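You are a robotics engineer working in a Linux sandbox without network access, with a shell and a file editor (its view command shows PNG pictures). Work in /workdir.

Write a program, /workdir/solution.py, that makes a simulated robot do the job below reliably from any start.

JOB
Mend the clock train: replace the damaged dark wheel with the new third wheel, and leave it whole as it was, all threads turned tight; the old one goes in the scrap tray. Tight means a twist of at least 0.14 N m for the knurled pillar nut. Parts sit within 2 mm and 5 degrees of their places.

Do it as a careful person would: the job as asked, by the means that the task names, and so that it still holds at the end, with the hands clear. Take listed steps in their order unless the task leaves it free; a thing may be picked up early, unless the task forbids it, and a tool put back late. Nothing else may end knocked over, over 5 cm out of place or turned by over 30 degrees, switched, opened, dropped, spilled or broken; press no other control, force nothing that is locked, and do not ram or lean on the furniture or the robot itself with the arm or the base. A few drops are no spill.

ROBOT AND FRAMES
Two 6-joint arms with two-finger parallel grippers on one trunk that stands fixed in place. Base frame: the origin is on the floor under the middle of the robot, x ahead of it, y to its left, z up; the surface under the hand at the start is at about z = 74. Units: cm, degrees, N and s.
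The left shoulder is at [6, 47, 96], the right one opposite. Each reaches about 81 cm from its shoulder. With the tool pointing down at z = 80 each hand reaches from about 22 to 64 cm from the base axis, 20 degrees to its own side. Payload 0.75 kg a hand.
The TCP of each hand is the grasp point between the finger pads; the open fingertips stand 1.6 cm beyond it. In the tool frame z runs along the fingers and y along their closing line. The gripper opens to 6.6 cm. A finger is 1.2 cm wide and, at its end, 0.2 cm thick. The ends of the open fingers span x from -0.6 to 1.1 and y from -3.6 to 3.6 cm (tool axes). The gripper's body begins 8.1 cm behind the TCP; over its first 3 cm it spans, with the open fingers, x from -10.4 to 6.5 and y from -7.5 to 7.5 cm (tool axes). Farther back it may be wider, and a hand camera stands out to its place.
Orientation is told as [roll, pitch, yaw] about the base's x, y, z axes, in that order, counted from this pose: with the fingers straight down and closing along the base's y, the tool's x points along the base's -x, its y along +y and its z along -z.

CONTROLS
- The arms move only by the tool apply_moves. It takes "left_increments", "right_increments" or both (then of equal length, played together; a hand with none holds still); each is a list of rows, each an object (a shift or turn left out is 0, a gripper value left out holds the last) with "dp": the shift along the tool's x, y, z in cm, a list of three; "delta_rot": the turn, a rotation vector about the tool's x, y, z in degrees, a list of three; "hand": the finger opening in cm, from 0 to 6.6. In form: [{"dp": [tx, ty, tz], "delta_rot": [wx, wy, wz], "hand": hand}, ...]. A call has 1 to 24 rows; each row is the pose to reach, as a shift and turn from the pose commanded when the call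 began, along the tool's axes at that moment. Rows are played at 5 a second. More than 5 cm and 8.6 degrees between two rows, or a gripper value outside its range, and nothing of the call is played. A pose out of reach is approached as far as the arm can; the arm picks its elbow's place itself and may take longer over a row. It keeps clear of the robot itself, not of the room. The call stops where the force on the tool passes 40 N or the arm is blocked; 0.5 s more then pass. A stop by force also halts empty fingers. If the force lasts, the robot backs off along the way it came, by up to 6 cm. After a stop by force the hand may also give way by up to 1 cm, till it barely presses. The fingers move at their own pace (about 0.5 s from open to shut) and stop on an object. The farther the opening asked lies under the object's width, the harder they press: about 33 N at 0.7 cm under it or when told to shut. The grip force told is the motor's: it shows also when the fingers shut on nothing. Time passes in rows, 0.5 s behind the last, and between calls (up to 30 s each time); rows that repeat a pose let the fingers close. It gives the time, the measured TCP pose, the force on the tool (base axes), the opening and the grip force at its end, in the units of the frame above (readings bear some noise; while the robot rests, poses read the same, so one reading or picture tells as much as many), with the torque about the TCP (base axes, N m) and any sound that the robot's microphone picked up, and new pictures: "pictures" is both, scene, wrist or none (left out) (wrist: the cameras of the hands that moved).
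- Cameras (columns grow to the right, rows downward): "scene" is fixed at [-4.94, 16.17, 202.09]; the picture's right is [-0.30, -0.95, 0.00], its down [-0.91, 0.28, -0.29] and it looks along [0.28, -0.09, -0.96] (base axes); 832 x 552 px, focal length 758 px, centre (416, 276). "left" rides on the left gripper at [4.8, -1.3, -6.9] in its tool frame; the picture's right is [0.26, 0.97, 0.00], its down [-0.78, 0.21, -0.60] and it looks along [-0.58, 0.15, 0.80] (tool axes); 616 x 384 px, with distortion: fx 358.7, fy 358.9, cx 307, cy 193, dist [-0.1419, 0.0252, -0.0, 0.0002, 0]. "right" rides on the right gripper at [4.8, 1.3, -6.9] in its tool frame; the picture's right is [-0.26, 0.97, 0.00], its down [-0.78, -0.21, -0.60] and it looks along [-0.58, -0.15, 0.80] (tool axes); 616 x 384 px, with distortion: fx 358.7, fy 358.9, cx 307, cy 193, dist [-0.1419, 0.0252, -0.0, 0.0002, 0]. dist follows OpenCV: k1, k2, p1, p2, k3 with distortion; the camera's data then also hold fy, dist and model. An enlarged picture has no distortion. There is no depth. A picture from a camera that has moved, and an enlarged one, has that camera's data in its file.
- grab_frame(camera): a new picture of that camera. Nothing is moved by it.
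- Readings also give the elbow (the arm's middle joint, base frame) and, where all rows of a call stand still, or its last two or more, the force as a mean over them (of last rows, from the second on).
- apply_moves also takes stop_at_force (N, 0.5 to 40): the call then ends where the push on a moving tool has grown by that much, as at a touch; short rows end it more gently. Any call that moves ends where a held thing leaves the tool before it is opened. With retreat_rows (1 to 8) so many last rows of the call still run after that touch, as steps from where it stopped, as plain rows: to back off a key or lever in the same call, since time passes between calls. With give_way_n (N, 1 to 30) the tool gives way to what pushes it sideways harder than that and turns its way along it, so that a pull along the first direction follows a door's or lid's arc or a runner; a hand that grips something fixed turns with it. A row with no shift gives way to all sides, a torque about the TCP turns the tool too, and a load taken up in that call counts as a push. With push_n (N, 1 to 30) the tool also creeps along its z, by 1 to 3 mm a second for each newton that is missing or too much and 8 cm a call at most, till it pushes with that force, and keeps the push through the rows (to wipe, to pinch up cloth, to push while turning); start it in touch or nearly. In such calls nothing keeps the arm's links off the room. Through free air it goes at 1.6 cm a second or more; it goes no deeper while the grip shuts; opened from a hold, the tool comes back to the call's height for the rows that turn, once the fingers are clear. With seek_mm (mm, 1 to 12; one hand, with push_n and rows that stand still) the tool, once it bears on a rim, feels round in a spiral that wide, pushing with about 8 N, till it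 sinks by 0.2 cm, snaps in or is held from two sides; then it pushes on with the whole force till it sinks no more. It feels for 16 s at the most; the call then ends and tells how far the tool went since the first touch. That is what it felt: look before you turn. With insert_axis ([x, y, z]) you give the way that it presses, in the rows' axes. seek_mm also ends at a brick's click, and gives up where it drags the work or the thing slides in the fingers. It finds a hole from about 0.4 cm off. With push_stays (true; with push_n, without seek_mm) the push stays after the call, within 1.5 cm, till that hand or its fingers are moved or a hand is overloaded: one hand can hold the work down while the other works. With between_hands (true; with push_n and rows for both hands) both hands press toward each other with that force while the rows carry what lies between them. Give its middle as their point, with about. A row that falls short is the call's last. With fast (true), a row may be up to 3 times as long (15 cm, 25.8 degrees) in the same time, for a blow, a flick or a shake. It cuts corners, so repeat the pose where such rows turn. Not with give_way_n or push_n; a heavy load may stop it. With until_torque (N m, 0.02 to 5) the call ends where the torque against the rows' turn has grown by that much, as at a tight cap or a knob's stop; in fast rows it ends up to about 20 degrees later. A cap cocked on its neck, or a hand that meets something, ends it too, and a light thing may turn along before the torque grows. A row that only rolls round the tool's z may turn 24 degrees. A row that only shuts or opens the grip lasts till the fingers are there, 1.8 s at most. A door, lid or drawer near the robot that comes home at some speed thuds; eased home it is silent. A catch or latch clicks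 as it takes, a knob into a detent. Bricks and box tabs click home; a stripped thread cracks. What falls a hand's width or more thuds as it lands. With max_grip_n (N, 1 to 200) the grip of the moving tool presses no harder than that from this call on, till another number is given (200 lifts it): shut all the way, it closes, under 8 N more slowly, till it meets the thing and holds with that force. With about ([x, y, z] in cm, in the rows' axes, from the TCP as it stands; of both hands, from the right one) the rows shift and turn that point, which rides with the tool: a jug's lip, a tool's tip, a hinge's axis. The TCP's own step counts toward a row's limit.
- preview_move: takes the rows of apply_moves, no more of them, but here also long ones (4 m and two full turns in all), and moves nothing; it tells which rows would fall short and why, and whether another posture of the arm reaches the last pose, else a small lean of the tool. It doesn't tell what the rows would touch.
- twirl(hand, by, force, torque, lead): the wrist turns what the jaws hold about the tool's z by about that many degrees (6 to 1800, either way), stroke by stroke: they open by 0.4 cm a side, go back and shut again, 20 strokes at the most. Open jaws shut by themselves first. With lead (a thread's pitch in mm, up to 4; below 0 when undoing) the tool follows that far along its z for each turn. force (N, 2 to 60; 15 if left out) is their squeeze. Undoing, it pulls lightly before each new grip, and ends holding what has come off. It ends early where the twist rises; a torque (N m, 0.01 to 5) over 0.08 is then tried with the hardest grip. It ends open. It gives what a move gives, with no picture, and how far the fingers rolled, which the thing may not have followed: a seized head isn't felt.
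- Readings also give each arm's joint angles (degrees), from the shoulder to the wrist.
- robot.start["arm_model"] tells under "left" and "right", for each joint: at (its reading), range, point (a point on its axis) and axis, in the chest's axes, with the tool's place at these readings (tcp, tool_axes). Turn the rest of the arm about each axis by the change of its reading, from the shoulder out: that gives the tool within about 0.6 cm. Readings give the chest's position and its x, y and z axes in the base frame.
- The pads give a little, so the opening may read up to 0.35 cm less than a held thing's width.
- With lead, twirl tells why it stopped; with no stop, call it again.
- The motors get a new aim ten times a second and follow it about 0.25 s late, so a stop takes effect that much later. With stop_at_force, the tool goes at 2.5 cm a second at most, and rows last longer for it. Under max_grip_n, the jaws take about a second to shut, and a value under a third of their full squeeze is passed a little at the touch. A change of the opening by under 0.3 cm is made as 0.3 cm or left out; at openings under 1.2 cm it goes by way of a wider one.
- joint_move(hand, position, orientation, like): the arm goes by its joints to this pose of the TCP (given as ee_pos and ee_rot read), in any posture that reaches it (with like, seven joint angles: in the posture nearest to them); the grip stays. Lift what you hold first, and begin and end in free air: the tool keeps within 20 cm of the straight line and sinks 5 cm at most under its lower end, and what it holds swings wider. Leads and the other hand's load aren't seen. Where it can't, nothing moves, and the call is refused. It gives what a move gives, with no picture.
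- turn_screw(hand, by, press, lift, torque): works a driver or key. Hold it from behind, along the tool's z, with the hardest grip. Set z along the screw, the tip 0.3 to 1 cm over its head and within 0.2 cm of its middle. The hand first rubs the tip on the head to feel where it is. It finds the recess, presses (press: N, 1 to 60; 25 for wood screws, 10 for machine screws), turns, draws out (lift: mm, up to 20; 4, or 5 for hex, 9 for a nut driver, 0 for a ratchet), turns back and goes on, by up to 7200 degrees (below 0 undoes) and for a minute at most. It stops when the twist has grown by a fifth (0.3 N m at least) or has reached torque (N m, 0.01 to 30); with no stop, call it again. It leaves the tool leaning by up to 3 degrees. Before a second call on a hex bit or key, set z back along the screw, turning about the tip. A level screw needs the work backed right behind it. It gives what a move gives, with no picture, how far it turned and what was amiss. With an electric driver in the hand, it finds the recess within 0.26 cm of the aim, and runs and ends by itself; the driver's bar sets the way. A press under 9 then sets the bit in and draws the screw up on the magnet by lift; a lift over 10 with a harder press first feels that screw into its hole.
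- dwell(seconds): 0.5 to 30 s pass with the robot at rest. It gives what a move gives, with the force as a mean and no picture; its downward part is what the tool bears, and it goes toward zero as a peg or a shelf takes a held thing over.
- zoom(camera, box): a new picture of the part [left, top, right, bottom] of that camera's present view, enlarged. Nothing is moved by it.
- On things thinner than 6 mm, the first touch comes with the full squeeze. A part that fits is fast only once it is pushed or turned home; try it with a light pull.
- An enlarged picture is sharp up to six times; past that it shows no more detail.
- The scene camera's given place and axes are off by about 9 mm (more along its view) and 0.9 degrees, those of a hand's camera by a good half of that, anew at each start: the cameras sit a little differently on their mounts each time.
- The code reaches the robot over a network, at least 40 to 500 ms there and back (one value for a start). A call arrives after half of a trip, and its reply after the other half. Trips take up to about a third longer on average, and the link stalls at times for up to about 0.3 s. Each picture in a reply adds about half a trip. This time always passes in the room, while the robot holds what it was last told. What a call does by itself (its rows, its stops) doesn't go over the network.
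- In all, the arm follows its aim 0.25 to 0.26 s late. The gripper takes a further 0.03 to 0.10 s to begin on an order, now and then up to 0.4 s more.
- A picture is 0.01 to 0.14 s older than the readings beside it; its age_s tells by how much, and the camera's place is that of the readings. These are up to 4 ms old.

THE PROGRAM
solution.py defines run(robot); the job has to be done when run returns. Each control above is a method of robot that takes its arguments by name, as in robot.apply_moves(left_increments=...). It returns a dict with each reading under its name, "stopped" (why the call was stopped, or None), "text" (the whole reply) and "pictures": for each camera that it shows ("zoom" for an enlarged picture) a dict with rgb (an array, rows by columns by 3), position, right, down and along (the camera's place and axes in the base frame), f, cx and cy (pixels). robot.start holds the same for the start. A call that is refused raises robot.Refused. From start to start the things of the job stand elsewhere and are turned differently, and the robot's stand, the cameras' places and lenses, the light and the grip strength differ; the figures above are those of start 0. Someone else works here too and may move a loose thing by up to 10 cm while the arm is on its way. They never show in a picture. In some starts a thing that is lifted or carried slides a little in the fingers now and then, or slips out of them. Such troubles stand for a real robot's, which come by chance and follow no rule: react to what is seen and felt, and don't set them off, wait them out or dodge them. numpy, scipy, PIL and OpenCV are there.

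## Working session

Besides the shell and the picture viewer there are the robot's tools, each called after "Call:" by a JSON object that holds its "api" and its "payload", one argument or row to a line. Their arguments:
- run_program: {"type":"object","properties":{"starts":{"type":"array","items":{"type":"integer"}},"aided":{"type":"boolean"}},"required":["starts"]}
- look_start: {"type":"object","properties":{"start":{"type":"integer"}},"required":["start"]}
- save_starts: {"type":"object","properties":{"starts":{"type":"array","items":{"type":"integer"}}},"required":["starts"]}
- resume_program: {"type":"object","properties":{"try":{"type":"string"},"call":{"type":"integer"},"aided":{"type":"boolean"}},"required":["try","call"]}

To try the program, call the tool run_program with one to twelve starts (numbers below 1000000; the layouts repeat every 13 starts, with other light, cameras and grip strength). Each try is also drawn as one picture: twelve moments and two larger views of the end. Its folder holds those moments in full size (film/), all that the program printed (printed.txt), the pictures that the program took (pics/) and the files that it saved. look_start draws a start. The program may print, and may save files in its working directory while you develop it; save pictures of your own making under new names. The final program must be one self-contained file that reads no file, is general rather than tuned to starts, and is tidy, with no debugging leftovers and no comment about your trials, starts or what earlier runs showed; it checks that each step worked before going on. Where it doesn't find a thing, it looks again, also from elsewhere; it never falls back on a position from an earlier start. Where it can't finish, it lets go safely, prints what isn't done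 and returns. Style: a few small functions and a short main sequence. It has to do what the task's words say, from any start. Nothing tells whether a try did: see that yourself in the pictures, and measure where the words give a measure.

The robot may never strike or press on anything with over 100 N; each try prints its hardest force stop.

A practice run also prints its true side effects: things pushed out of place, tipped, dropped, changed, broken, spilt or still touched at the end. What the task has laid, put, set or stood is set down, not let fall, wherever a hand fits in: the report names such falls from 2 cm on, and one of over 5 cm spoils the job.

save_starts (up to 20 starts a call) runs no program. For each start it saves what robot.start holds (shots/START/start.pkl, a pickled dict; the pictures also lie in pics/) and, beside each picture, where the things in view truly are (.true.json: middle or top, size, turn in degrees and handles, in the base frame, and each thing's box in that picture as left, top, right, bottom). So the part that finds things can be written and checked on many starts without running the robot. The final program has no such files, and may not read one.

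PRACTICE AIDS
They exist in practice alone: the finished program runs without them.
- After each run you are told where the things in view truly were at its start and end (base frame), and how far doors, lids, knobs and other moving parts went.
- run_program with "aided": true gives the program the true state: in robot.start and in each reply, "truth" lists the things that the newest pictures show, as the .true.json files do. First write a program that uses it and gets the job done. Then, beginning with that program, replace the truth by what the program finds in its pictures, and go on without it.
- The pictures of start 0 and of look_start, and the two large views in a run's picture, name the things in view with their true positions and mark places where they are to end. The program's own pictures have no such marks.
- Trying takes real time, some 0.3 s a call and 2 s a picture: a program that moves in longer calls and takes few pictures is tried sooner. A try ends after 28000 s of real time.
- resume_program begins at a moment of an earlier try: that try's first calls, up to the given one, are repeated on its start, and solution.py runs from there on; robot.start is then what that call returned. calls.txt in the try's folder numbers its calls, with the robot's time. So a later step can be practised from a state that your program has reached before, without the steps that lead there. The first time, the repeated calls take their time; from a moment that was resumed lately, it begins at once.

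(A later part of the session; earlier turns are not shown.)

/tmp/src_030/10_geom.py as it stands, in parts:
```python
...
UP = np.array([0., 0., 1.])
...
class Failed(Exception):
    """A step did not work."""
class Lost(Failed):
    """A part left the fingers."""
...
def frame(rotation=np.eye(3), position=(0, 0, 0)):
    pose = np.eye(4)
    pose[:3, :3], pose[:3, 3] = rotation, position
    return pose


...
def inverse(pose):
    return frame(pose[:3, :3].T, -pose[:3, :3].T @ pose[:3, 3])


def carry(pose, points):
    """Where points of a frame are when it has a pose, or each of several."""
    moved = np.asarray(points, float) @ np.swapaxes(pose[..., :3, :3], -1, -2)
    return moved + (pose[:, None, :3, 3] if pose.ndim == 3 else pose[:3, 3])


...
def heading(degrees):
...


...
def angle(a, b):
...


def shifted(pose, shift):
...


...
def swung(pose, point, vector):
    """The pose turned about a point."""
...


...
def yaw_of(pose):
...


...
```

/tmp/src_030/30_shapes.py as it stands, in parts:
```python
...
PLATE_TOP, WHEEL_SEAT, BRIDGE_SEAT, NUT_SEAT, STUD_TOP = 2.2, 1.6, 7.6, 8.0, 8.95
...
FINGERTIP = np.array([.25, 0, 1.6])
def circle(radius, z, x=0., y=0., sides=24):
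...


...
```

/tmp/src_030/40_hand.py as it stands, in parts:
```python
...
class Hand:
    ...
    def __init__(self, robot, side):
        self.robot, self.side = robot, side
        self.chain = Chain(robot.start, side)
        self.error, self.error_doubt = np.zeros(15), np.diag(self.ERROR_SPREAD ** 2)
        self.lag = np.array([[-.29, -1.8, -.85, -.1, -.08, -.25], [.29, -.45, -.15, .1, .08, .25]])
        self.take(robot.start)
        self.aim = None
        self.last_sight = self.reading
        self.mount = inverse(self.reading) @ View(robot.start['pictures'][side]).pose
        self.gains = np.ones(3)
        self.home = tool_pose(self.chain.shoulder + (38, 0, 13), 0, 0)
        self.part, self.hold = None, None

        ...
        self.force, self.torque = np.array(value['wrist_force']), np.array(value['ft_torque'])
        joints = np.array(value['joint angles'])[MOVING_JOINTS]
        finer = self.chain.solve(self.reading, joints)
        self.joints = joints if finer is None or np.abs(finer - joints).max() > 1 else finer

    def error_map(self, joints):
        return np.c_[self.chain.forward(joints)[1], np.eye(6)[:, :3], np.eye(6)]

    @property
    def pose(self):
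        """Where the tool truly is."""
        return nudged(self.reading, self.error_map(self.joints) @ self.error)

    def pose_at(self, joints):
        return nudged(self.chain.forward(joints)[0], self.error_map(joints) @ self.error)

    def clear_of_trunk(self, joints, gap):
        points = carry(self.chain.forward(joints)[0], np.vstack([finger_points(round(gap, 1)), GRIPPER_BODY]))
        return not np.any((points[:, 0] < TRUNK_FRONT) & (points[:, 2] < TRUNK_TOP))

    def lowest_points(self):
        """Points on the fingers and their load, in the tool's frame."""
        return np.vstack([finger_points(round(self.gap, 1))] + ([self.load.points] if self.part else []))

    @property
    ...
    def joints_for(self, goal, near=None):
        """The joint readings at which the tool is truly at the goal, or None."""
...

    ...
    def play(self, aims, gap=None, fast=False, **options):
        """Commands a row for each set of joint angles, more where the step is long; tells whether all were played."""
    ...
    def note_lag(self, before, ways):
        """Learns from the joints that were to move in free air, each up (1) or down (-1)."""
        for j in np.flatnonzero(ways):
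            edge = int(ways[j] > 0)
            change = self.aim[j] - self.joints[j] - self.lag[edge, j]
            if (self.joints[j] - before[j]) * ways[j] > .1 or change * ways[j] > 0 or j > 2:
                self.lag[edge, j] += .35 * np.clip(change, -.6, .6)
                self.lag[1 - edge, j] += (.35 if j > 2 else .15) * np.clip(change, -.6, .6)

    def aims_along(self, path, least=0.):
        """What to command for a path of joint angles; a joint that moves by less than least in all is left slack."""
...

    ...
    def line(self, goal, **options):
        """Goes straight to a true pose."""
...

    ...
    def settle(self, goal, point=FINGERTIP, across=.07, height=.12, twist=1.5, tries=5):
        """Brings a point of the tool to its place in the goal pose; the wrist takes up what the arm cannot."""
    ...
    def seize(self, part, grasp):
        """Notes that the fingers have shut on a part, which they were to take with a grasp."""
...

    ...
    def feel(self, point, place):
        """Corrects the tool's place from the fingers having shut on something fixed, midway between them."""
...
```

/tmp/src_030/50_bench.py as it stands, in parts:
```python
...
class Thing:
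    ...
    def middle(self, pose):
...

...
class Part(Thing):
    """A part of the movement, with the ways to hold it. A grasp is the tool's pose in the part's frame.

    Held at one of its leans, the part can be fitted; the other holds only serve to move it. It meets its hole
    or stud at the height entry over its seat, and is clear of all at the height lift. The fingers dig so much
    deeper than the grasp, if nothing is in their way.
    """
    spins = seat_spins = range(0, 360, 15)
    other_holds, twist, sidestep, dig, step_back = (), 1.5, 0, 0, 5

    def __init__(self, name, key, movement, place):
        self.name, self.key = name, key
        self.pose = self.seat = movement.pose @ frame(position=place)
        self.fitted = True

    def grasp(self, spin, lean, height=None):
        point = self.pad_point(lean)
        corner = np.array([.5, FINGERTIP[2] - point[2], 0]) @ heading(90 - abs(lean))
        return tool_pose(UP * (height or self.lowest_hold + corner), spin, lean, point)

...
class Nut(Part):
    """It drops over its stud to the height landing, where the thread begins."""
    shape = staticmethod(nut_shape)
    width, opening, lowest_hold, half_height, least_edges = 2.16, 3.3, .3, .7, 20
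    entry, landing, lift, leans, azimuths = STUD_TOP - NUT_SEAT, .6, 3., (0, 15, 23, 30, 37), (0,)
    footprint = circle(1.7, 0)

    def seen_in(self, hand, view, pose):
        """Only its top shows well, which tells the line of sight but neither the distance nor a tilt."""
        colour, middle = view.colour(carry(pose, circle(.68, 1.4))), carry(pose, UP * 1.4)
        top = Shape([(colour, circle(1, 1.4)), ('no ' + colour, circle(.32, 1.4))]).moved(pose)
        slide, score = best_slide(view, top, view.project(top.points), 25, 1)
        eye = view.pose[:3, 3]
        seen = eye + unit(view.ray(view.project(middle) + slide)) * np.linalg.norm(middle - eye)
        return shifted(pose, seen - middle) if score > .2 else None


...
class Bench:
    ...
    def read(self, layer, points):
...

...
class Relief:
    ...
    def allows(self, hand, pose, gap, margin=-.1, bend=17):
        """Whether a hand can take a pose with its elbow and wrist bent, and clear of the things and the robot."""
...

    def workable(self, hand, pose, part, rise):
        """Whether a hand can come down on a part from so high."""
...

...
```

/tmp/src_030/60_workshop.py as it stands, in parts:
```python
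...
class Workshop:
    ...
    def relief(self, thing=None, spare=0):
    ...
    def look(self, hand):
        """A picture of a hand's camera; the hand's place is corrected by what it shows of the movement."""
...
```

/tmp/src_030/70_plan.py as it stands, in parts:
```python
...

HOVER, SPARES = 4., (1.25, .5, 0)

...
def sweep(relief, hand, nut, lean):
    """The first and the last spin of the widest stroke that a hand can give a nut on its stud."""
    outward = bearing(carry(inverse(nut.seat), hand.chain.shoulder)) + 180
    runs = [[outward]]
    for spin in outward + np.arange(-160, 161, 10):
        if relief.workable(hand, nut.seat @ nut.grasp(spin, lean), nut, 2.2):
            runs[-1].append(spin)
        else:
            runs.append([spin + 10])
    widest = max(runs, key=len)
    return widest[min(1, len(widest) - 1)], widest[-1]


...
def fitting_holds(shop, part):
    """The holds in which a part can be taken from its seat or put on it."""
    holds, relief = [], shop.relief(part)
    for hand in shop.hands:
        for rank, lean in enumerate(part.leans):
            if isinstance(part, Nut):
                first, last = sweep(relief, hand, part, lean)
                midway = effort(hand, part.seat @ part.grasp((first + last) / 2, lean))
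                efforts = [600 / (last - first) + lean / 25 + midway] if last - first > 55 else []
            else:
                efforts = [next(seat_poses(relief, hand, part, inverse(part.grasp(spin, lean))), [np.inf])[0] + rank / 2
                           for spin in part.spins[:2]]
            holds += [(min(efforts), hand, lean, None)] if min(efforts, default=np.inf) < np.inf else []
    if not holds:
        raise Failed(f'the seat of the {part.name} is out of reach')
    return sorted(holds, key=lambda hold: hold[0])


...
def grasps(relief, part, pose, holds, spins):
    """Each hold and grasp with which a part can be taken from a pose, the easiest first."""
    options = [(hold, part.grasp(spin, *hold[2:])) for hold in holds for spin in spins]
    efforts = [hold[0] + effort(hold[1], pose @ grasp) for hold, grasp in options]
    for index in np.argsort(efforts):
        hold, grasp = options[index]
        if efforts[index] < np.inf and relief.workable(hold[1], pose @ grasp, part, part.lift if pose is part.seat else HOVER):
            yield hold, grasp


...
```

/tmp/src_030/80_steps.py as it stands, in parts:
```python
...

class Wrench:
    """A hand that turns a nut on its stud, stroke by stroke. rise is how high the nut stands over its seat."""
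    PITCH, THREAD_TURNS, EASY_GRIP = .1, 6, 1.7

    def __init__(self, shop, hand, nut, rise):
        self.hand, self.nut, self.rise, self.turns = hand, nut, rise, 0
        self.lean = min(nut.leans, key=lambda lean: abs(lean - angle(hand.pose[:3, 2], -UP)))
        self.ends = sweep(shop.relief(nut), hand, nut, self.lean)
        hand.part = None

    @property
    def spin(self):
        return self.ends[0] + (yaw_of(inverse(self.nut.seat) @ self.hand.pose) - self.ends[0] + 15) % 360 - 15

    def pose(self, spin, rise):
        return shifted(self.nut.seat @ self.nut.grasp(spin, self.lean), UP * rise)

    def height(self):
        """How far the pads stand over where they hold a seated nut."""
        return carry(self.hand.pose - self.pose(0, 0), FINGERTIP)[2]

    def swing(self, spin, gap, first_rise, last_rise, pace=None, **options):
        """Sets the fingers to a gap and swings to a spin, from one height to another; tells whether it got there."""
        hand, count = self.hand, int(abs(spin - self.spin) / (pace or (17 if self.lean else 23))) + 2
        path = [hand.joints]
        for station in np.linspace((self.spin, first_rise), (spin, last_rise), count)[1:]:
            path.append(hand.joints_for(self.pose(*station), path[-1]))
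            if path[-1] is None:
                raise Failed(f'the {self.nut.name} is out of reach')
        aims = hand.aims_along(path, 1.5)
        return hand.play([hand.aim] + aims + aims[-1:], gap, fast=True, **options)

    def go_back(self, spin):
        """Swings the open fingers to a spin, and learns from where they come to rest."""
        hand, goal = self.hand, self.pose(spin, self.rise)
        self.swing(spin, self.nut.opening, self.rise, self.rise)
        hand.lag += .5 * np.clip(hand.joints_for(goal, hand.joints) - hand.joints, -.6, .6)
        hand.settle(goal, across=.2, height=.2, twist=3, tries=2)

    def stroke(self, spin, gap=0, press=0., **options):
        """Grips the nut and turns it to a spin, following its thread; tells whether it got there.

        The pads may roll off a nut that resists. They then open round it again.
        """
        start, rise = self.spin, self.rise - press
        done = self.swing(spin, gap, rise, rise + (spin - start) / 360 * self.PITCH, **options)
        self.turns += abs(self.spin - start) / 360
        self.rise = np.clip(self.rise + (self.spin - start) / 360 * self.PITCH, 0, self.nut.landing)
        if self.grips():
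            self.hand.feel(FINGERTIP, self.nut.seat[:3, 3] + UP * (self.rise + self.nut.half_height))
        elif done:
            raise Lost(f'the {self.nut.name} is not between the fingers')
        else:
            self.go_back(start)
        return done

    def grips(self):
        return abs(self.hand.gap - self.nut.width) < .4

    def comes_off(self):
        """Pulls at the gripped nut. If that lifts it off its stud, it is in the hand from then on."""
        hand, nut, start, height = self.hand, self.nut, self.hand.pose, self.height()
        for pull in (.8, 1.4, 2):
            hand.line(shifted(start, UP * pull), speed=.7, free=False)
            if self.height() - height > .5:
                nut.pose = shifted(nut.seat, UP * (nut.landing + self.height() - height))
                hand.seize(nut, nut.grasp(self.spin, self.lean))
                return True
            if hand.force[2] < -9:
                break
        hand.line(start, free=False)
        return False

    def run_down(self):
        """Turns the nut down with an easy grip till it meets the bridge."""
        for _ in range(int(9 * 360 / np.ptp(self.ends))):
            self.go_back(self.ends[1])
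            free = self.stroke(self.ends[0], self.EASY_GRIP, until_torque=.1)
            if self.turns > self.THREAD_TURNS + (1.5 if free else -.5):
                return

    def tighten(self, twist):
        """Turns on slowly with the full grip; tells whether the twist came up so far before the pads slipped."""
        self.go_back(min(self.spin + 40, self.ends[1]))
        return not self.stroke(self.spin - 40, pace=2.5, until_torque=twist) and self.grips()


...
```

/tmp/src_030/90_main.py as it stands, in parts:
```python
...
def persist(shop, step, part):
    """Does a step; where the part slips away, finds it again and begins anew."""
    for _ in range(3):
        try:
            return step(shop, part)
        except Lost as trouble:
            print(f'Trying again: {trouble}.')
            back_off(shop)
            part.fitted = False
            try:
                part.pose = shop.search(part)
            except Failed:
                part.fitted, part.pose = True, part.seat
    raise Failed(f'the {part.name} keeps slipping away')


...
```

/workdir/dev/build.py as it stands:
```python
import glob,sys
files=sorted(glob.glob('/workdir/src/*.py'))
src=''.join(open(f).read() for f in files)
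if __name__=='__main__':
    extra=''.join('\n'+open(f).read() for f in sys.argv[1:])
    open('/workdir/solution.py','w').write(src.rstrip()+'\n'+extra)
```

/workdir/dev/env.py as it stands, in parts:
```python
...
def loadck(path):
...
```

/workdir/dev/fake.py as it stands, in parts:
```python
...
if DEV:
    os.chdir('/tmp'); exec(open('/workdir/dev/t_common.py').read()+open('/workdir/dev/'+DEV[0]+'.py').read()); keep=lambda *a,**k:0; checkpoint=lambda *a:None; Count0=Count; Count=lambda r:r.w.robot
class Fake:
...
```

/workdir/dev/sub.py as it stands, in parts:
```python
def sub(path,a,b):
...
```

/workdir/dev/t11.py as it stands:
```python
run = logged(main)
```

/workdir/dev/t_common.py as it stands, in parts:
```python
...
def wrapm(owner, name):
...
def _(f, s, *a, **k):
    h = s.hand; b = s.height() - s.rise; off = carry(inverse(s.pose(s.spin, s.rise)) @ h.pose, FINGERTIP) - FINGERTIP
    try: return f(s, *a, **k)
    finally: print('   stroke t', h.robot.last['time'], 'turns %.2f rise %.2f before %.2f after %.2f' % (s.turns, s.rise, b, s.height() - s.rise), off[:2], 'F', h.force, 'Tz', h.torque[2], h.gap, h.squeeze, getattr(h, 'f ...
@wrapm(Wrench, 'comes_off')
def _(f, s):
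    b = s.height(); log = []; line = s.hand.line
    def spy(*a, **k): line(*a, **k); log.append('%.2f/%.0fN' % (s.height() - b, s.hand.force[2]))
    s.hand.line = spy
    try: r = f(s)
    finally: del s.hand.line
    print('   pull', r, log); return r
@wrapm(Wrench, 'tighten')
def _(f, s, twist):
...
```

```bash
cd /workdir; for f in runs/02[48]*/log.txt runs/030*/log.txt; do awk -v f=$f '/^== fit first/{on=1} on&&/SEEK from/{s=1;a=""} s&&/touch \[/{t=$0; sub(/.*end /,"",t); sub(/ F .*err/," err",t)} s&&/stroke t/{a=a" "$5} s&&/pull/{print substr(f,6,11),a,$2,$3,$4,$5,t; s=0}' $f; done | cut -c1-190
```

```text
024_start13  0.08 0.61 False ['0.11/-16N', '0.10/2N']  [ 0.01 -0.03  0.47] dt 18.5 stopped False err(tool) [ 0.03  0.03 -0.13] tilt 0
024_start19  0.08 0.62 False ['0.07/-16N', '0.07/7N']  [-0.05  0.01  0.44] dt 18.8 stopped False err(tool) [-0.04 -0.02 -0.16] tilt 0
024_start25  0.08 0.62 False ['0.04/-19N', '0.03/2N']  [-0.12 -0.07  0.71] dt 18.7 stopped False err(tool) [-0.14  0.07  0.12] tilt 0
028_start14  0.08 0.61 False ['0.02/-20N', '0.01/3N']  [-0.01 -0.01  0.5 ] dt 12.2 stopped True err(tool) [ 0.01  0.01 -0.1 ] tilt 0
028_start15  0.08 0.29 False ['0.01/-9N', '0.03/-16N', '0.02/-1N'] [0.08 0.01 0.43] dt 13.5 stopped True err(tool) [-0.07  0.07 -0.16] tilt 0
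028_start16  0.08 0.31 False ['0.05/-15N', '0.01/1N']  [ 0.1  -0.04  0.38] dt 19.7 stopped False err(tool) [-0.09  0.11 -0.22] tilt 0
028_start18  0.08 0.60 False ['0.02/-15N', '0.01/3N']  [-0.01 -0.    0.49] dt 11.3 stopped True err(tool) [ 0.    0.   -0.11] tilt 0
028_start20  0.08 0.35 False ['0.01/-12N', '-0.00/-3N']  [0.03 0.01 0.37] dt 18.9 stopped False err(tool) [-0.15 -0.   -0.18] tilt 0
028_start21  0.08 0.34 False ['0.05/-17N', '0.02/-0N']  [-0.02  0.02  0.5 ] dt 18.1 stopped False err(tool) [-0.14 -0.02 -0.06] tilt 0
028_start22  0.08 0.38 False ['0.03/-10N', '0.01/1N']  [-0.38 -0.01  0.34] dt 15.6 stopped True err(tool) [-0.53 -0.04  0.01] tilt 0
028_start22  0.08 0.35 False ['0.04/-14N', '0.02/-0N']  [ 0.28 -0.09  0.08] dt 18.8 stopped False err(tool) [-0.06 -0.   -0.57] tilt 0
028_start22  0.08 0.34 False ['-0.00/-6N', '0.07/-16N', '0.04/-1N'] [ 0.04 -0.03  0.14] dt 16.4 stopped True err(tool) [-0.25  0.04 -0.39] tilt 0
028_start24  0.08 0.62 False ['0.10/-16N', '0.08/5N']  [ 0.02 -0.02  0.34] dt 18.7 stopped False err(tool) [ 0.03  0.02 -0.26] tilt 0
028_start29  0.08 0.29 True ['0.87/-2N']   [-0.06 -0.    0.48] dt 10.3 stopped True err(tool) [-0.11  0.07 -0.07] tilt 0
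028_start29  0.08 0.29 False ['0.03/-10N', '0.03/-7N']  [ 0.01 -0.04  0.47] dt 19.0 stopped False err(tool) [-0.08  0.1  -0.11] tilt 0
030_start30  0.08 0.62 False ['0.04/-18N', '0.06/-5N']  [ 0.02 -0.05  0.45] dt 10.8 stopped True err(tool) [ 0.01  0.05 -0.15] tilt 0
030_start32  0.08 0.61 False ['0.03/-19N', '0.02/0N']  [-0.07 -0.03  0.5 ] dt 19.1 stopped False err(tool) [-0.08  0.03 -0.1 ] tilt 0
030_start33  0.08 0.35 False ['-0.00/-10N', '0.00/-5N']  [ 0.09 -0.    0.48] dt 7.9 stopped True err(tool) [-0.02  0.01 -0.12] tilt 0
030_start35  0.08 0.37 False ['0.02/-10N', '-0.01/-1N']  [-0.04 -0.    0.57] dt 7.5 stopped True err(tool) [-0.11 -0.    0.03] tilt 0
030_start36  0.08 0.30 False ['0.11/-16N', '0.09/-1N']  [-0.11  0.01  0.62] dt 10.1 stopped True err(tool) [-0.09  0.05  0.08] tilt 0
030_start37  0.08 0.61 False ['0.10/-15N', '0.10/-1N']  [-0.06 -0.04  0.56] dt 7.8 stopped True err(tool) [-0.05  0.04 -0.04] tilt 0
030_start38  0.08 0.61 False ['0.08/-15N', '0.07/2N']  [ 0.02 -0.05  0.31] dt 18.6 stopped False err(tool) [ 0.04  0.04 -0.29] tilt 0
030_start39  0.08 0.61 False ['0.02/-15N', '0.02/1N']  [-0.09 -0.01  0.51] dt 11.8 stopped True err(tool) [-0.07  0.01 -0.09] tilt 0
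030_start41  0.08 0.30 True ['0.01/-7N', '0.11/-8N', '2.19/0N'] [-0.24  0.01  0.37] dt 18.4 stopped False err(tool) [-0.34  0.03 -0.02] tilt 0
```

```bash
cd /workdir; cat > /tmp/e.py <<'E'
exec(open('dev/sub.py').read())
s=open('src/80_steps.py').read()
i=s.index('class Wrench:')
s=s[:i]+'''class Wrench:
    """A hand that turns a nut on its stud, stroke by stroke."""
    EASY_GRIP = 1.7

    def __init__(self, shop, hand, nut):
        self.shop, self.hand, self.nut, self.misses = shop, hand, nut, 0
        self.lean = min(nut.leans, key=lambda lean: abs(lean - angle(hand.pose[:3, 2], -UP)))
        self.ends = sweep(shop.relief(nut), hand, nut, self.lean)
        hand.part, nut.fitted, nut.undone = None, True, np.clip(nut.undone, 0, nut.TURNS)

    @property
    def spin(self):
        return self.ends[0] + (yaw_of(inverse(self.nut.seat) @ self.hand.pose) - self.ends[0] + 15) % 360 - 15

    def pose(self, spin):
        return self.nut.seated @ self.nut.grasp(spin, self.lean)

    def offset(self):
        """How far the pads are off their place on the nut, in the tool's frame."""
        return carry(inverse(self.pose(self.spin)) @ self.hand.pose, FINGERTIP) - FINGERTIP

    def grips(self):
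        return abs(self.hand.gap - self.nut.width) < .4

    def swing(self, start, by, climb, gap, pace=None, **options):
        """Sets the fingers to a gap, then turns a pose round the stud as it climbs; tells whether it got there."""
        hand, path = self.hand, [self.hand.joints]
        for share in np.linspace(0, 1, int(abs(by) / (pace or (12 if self.lean else 23))) + 2)[1:]:
            pose = shifted(swung(start, self.nut.seat[:3, 3], UP * by * share), UP * climb * share)
            path.append(hand.joints_for(pose, path[-1]))
            if path[-1] is None:
                raise Failed(f'the {self.nut.name} is out of reach')
        aims = hand.aims_along(path, 1.5)
        return hand.play([hand.aim] + aims + aims[-1:], gap, fast=True, **options)

    def set_on(self, spin):
        self.hand.settle(self.pose(spin), across=.2, height=.2, twist=3, tries=4)
        if np.linalg.norm(self.offset()) > .45:
            self.start_over()

    def start_over(self):
        """Lifts the fingers clear of a nut that they have missed, looks, and lowers them round it again."""
        self.misses += 1
        if self.misses > 2:
            raise Lost(f'the fingers get no hold on the {self.nut.name}')
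        hand, spin = self.hand, np.clip(self.spin, *self.ends)
        hand.line(shifted(hand.pose, UP * 2), speed=1, free=False)
        hand.line(shifted(self.pose(spin), UP * 2.2), speed=1, free=False, gap=self.nut.opening)
        self.shop.look(hand)
        hand.line(self.pose(spin), speed=1, free=False)
        self.set_on(spin)

    def go_back(self, spin):
        """Swings the open fingers to a spin."""
        self.swing(self.pose(self.spin), spin - self.spin, 0, self.nut.opening)
        self.set_on(spin)

    def stroke(self, spin, gap=0, press=0., **options):
        """Grips the nut and turns it to a spin, following its thread; tells whether something stopped it.

        The pads may roll off a nut that resists. They are then set round it again.
        """
        hand, nut, first = self.hand, self.nut, self.spin
        start = shifted(self.pose(first) @ frame(position=self.offset() * [1, 0, 1]), -UP * press)
        done = self.swing(start, spin - first, (spin - first) / 360 * nut.PITCH, gap, **options)
        if not self.grips():
            self.start_over()
            return False
        self.misses, nut.undone = 0, nut.undone + (self.spin - first) / 360
        hand.feel(FINGERTIP, nut.middle(nut.seated))
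        return not done

    def comes_off(self):
        """Pulls at the nut, if it is gripped. If that lifts it off its stud, it is in the hand from then on."""
        hand, nut, start = self.hand, self.nut, self.hand.pose
        for pull in (.8, 1.4, 2) if self.grips() else ():
            hand.line(shifted(start, UP * pull), speed=.7, free=False)
            risen = carry(hand.pose - start, FINGERTIP)[2]
            if not self.grips():
                self.start_over()
                return False
            if hand.force[2] < -9:
                break
            if risen > .5:
                nut.fitted, nut.undone, nut.pose = False, nut.TURNS, shifted(nut.seated, UP * risen)
                hand.seize(nut, nut.grasp(self.spin, self.lean))
                return True
        hand.line(start, free=False)
        return False

    def run_down(self):
        """Turns the nut down with an easy grip till it meets the bridge."""
        for _ in range(int(10 * 360 / np.ptp(self.ends))):
            self.go_back(self.ends[1])
            stopped = self.stroke(self.ends[0], self.EASY_GRIP, until_torque=.1)
            if self.nut.undone < (.5 if stopped else -1.5):
                return

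    def tighten(self, twist):
        """Turns on slowly with the full grip; tells whether the twist came up so far before the pads slipped."""
        self.go_back(min(self.spin + 40, self.ends[1]))
        return self.stroke(self.spin - 40, pace=2.5, until_torque=twist)


def unscrew(shop, hand, nut):
    """Undoes the gripped nut till a pull lifts it off its stud, and keeps hold of it."""
    wrench = Wrench(shop, hand, nut)
    hand.feel(FINGERTIP, nut.middle(nut.seated))
    if wrench.ends[1] - wrench.spin > 120:
        wrench.stroke(wrench.spin + 80)
    for _ in range(int(13 * 360 / np.ptp(wrench.ends))):
        wrench.stroke(wrench.ends[1])
        if nut.undone > nut.TURNS - .1 and wrench.comes_off():
            return
        wrench.go_back(wrench.ends[0])
    raise Failed(f'the {nut.name} does not come off')


def screw_on(shop, hand, nut):
    """Turns the nut, which rests on its stud, down and tight. If its thread does not take, it stays in the hand."""
    wrench = Wrench(shop, hand, nut)
    wrench.stroke(min(wrench.spin + 40, wrench.ends[1]), press=.2)
    wrench.stroke(wrench.ends[0], press=.2)
    if wrench.comes_off():
        return False
    for twist in [np.clip(.009 * hand.squeeze, .17, .24)] + [.15] * 4:
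        wrench.run_down()
        if wrench.tighten(twist):
            return True
    print(f'The {nut.name} is turned as far as the pads hold, but its twist is not confirmed.')
    return True
'''
open('src/80_steps.py','w').write(s)
sub('src/50_bench.py','''    other_holds, twist, sidestep, dig, step_back = (), 1.5, 0, 0, 5
''','''    other_holds, twist, sidestep, dig, step_back = (), 1.5, 0, 0, 5
''')
sub('src/50_bench.py','''    def grasp(self, spin, lean, height=None):
        point = self.pad_point(lean)
        corner = np.array([.5, FINGERTIP[2] - point[2], 0]) @ heading(90 - abs(lean))
''','''    @property
    def seated(self):
        """Its pose while it is fitted."""
        return self.seat

    def grasp(self, spin, lean, height=None):
        point = self.pad_point(lean)
        corner = (FINGERTIP + (.5, 0, 0) - point)[[0, 2]] @ heading(90 - abs(lean))[:2]
''')
sub('src/50_bench.py','''    """It drops over its stud to the height landing, where the thread begins."""
    shape = staticmethod(nut_shape)
    width, opening, lowest_hold, half_height, least_edges = 2.16, 3.3, .3, .7, 20
    entry, landing, lift, leans, azimuths = STUD_TOP - NUT_SEAT, .6, 3., (0, 15, 23, 30, 37), (0,)
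    footprint = circle(1.7, 0)
''','''    """undone counts its turns from tight; after so many TURNS it only rests on its stud."""
    PITCH, TURNS, undone = .1, 6, 0
    shape = staticmethod(nut_shape)
    width, opening, lowest_hold, half_height, least_edges = 2.16, 3.3, .27, .7, 20
    entry, lift, leans, azimuths = STUD_TOP - NUT_SEAT, 3., (0, 15, 23, 30, 37), (0,)
    footprint = circle(1.7, 0)

    @property
    def seated(self):
        return shifted(self.seat, UP * self.PITCH * np.clip(self.undone, 0, self.TURNS))

    def pad_point(self, lean):
        """Leaning pads reach past the stud, so that the knurl lies on them with all its height."""
        return FINGERTIP + (lean / 100, 0, 0)
''')
sub('src/90_main.py','part.fitted, part.pose = True, part.seat','part.fitted, part.pose = True, part.seated')
sub('src/70_plan.py','''    for spin in outward + np.arange(-160, 161, 10):
        if relief.workable(hand, nut.seat @ nut.grasp(spin, lean), nut, 2.2):
            runs[-1].append(spin)
        else:
            runs.append([spin + 10])
    widest = max(runs, key=len)
    return widest[min(1, len(widest) - 1)], widest[-1]
''','''    step = 4 if lean else 10
    for spin in outward + np.arange(-160, 161, step):
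        pose = nut.seat @ nut.grasp(spin, lean)
        if relief.allows(hand, pose, nut.opening, bend=STEADY_BEND) and relief.workable(hand, pose, nut, 2.2):
            runs[-1].append(spin)
        else:
            runs.append([spin + step])
    widest = max(runs, key=len)
    return widest[min(1, len(widest) - 1)], widest[-1]
''')
sub('src/70_plan.py','HOVER, SPARES = 4., (1.25, .5, 0)','HOVER, SPARES, STEADY_BEND = 4., (1.25, .5, 0), 40')
sub('src/70_plan.py','''"""The first and the last spin of the widest stroke that a hand can give a nut on its stud."""''','''"""The first and the last spin of the widest stroke that a hand can give a nut; a stretched arm would be unsteady."""''')
sub('src/70_plan.py','part.lift if pose is part.seat else HOVER','part.lift if part.fitted and pose is part.pose else HOVER')
sub('src/40_hand.py','[[-.29, -1.8, -.85, -.1, -.08, -.25], [.29, -.45, -.15, .1, .08, .25]]','[[-.29, -1.9, -1.05, -.1, -.08, -.25], [.29, -.45, -.12, .1, .08, .25]]')
sub('src/40_hand.py','''                self.lag[edge, j] += .35 * np.clip(change, -.6, .6)
                self.lag[1 - edge, j] += (.35 if j > 2 else .15) * np.clip(change, -.6, .6)''','''                self.lag[edge, j] += .25 * np.clip(change, -.6, .6)
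                self.lag[1 - edge, j] += (.25 if j > 2 else .1) * np.clip(change, -.6, .6)''')
# dev wrappers
sub('dev/t_common.py',"h = s.hand; b = s.height() - s.rise; off = carry(inverse(s.pose(s.spin, s.rise)) @ h.pose, FINGERTIP) - FINGERTIP","h = s.hand; off = s.offset()")
sub('dev/t_common.py',"'turns %.2f rise %.2f before %.2f after %.2f' % (s.turns, s.rise, b, s.height() - s.rise), off[:2], 'F'","'undone %.2f J3 %.0f' % (s.nut.undone, h.joints[2]), off, s.offset(), 'F'")
sub('dev/t_common.py',"b = s.height(); log = []","b = s.hand.pose; log = []")
sub('dev/t_common.py',"(s.height() - b, s.hand.force[2])","(carry(s.hand.pose - b, FINGERTIP)[2], s.hand.force[2])")
sub('dev/t_common.py',"@wrapm(Wrench, 'tighten')","@wrapm(Wrench, 'start_over')\ndef _(f, s): print('   START OVER', s.offset(), s.hand.gap); f(s)\n@wrapm(Wrench, 'tighten')")
E
python3 /tmp/e.py; cat > /tmp/a.py <<'E'
exec(open('/workdir/dev/env.py').read())
for run in ('030_start41','030_start42','030_start36','030_start35','030_start33','030_start30','030_start32','030_start39','030_start31'):
    try: w=loadck(run+'/take_out0')
    except Exception: continue
    for p in w.parts[:2]: p.fitted=True
    for nut in w.parts[:2]:
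        t=time.time(); H=fitting_holds(w,nut); rel=w.relief(nut)
        print(run[-2:],nut.name[:3],[(h[1].side[0],h[2],int(np.ptp(sweep(rel,h[1],nut,h[2]))),round(float(h[0]),1)) for h in H[:3]],'%.1fs'%(time.time()-t))
E
python3 /tmp/a.py
```

```text
41 fir [('r', 37, 80, 9.9)] 0.6s
41 sec [('r', 0, 320, 1.9), ('r', 15, 320, 2.9), ('r', 23, 320, 3.4)] 3.6s
36 fir [('r', 37, 80, 9.9), ('r', 30, 56, 12.8)] 0.7s
36 sec [('r', 0, 320, 1.9), ('r', 15, 320, 2.8), ('r', 23, 320, 3.4)] 3.3s
35 fir [('r', 30, 124, 6.8), ('r', 23, 108, 7.1), ('r', 37, 128, 7.1)] 1.6s
35 sec [('r', 0, 320, 1.9), ('r', 15, 320, 2.9), ('r', 23, 320, 3.4)] 3.5s
33 fir [('r', 30, 116, 7.1), ('r', 37, 124, 7.2), ('r', 23, 104, 7.3)] 1.6s
33 sec [('r', 0, 320, 1.9), ('r', 15, 320, 2.9), ('r', 23, 320, 3.4)] 3.9s
30 fir [('l', 0, 320, 1.9), ('l', 15, 320, 2.9), ('l', 23, 320, 3.4)] 3.7s
30 sec [('r', 0, 320, 1.9), ('r', 15, 312, 2.9), ('r', 23, 248, 3.9)] 3.4s
32 fir [('l', 0, 320, 1.9), ('l', 15, 320, 2.9), ('l', 23, 320, 3.4)] 3.7s
32 sec [('r', 0, 320, 1.9), ('r', 15, 308, 2.9), ('r', 23, 243, 4.0)] 3.8s
39 fir [('l', 0, 320, 1.9), ('l', 15, 320, 2.9), ('l', 23, 320, 3.4)] 3.5s
39 sec [('r', 0, 320, 1.9), ('r', 15, 320, 2.9), ('r', 23, 248, 3.9)] 3.7s
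31 fir [('l', 0, 320, 1.9), ('l', 15, 248, 3.4), ('l', 23, 216, 4.3)] 4.3s
31 sec [('r', 0, 320, 1.9), ('r', 15, 320, 2.9), ('r', 23, 320, 3.4)] 4.1s
```

```bash
cd /workdir; cat > /tmp/e.py <<'E'
exec(open('dev/sub.py').read())
sub('src/70_plan.py','''    step = 4 if lean else 10
    for spin in outward + np.arange(-160, 161, step):
        pose = nut.seat @ nut.grasp(spin, lean)
        if relief.allows(hand, pose, nut.opening, bend=STEADY_BEND) and relief.workable(hand, pose, nut, 2.2):
            runs[-1].append(spin)
        else:
            runs.append([spin + step])
''','''    for spin in outward + np.arange(-160, 161, 5):
        if relief.allows(hand, nut.seat @ nut.grasp(spin, lean), nut.opening, bend=STEADY_BEND):
            runs[-1].append(spin)
        else:
            runs.append([spin + 5])
''')
sub('src/70_plan.py','if last - first > 55','if last - first > 35')
sub('src/80_steps.py','following its thread; tells whether something stopped it.','following its thread; tells whether it got there.')
sub('src/80_steps.py','''nut.middle(nut.seated))
        return not done''','''nut.middle(nut.seated))
        return done''')
sub('src/80_steps.py','''            stopped = self.stroke(self.ends[0], self.EASY_GRIP, until_torque=.1)
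            if self.nut.undone < (.5 if stopped else -1.5):''','''            free = self.stroke(self.ends[0], self.EASY_GRIP, until_torque=.1)
            if self.nut.undone < (-1.5 if free else .5):''')
sub('src/80_steps.py','return self.stroke(self.spin - 40, pace=2.5, until_torque=twist)','return not self.stroke(self.spin - 40, pace=2.5, until_torque=twist) and self.grips()')
E
python3 /tmp/e.py; (python3 dev/fake.py 0 1 2 3 4 5 > /tmp/f1.txt 2>&1 &) ; python3 dev/fake.py 6 7 8 9 10 11 12; sleep 5; cat /tmp/f1.txt; python3 dev/fake.py t11 3 | tail -3; grep -c . /tmp/log.txt
```

```text
6 sim 587 calls 249 cpu 14 l82 r87 l27 r32 -33 r30 r32 l37 r109 l110
7 sim 673 calls 288 cpu 12 r139 r81 r22 r22 -32 r36 r29 r32 r104 r172
8 sim 699 calls 299 cpu 11 r140 r81 r21 r25 -31 r59 r31 r32 r103 r172
9 sim 700 calls 299 cpu 12 r153 r81 r21 r24 -31 r38 r30 r32 r104 r181
10 sim 744 calls 341 cpu 12 r169 r81 r21 r22 -30 r60 r29 r32 r104 r191
11 sim 579 calls 248 cpu 13 l82 r87 l27 l25 -35 l33 l30 l31 r110 l110
12 sim 589 calls 258 cpu 12 l82 r86 l27 l22 -35 l48 l30 l31 r110 l109
0 sim 600 calls 259 cpu 14 l83 r87 l27 l22 -36 l55 l29 l32 r110 l110
1 sim 587 calls 249 cpu 13 l82 r86 l27 r32 -33 r30 r32 l37 r110 l109
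2 sim 755 calls 344 cpu 12 r169 r81 r21 r22 -31 r71 r29 r32 r104 r191
3 sim 706 calls 322 cpu 11 r154 r81 r22 r22 -30 r30 r29 r32 r104 r198
4 sim 567 calls 245 cpu 13 l80 r86 l26 l22 -37 l28 l29 l32 r109 l109
5 sim 565 calls 246 cpu 13 l82 r87 r21 r24 -34 l28 l28 r38 r104 l110

3 sim 706 calls 322 cpu 10 r154 r81 r22 r22 -30 r30 r29 r32 r104 r198
205
```

```bash
cd /workdir; python3 dev/build.py dev/t_common.py dev/t11.py
```

```text
(no output)
```

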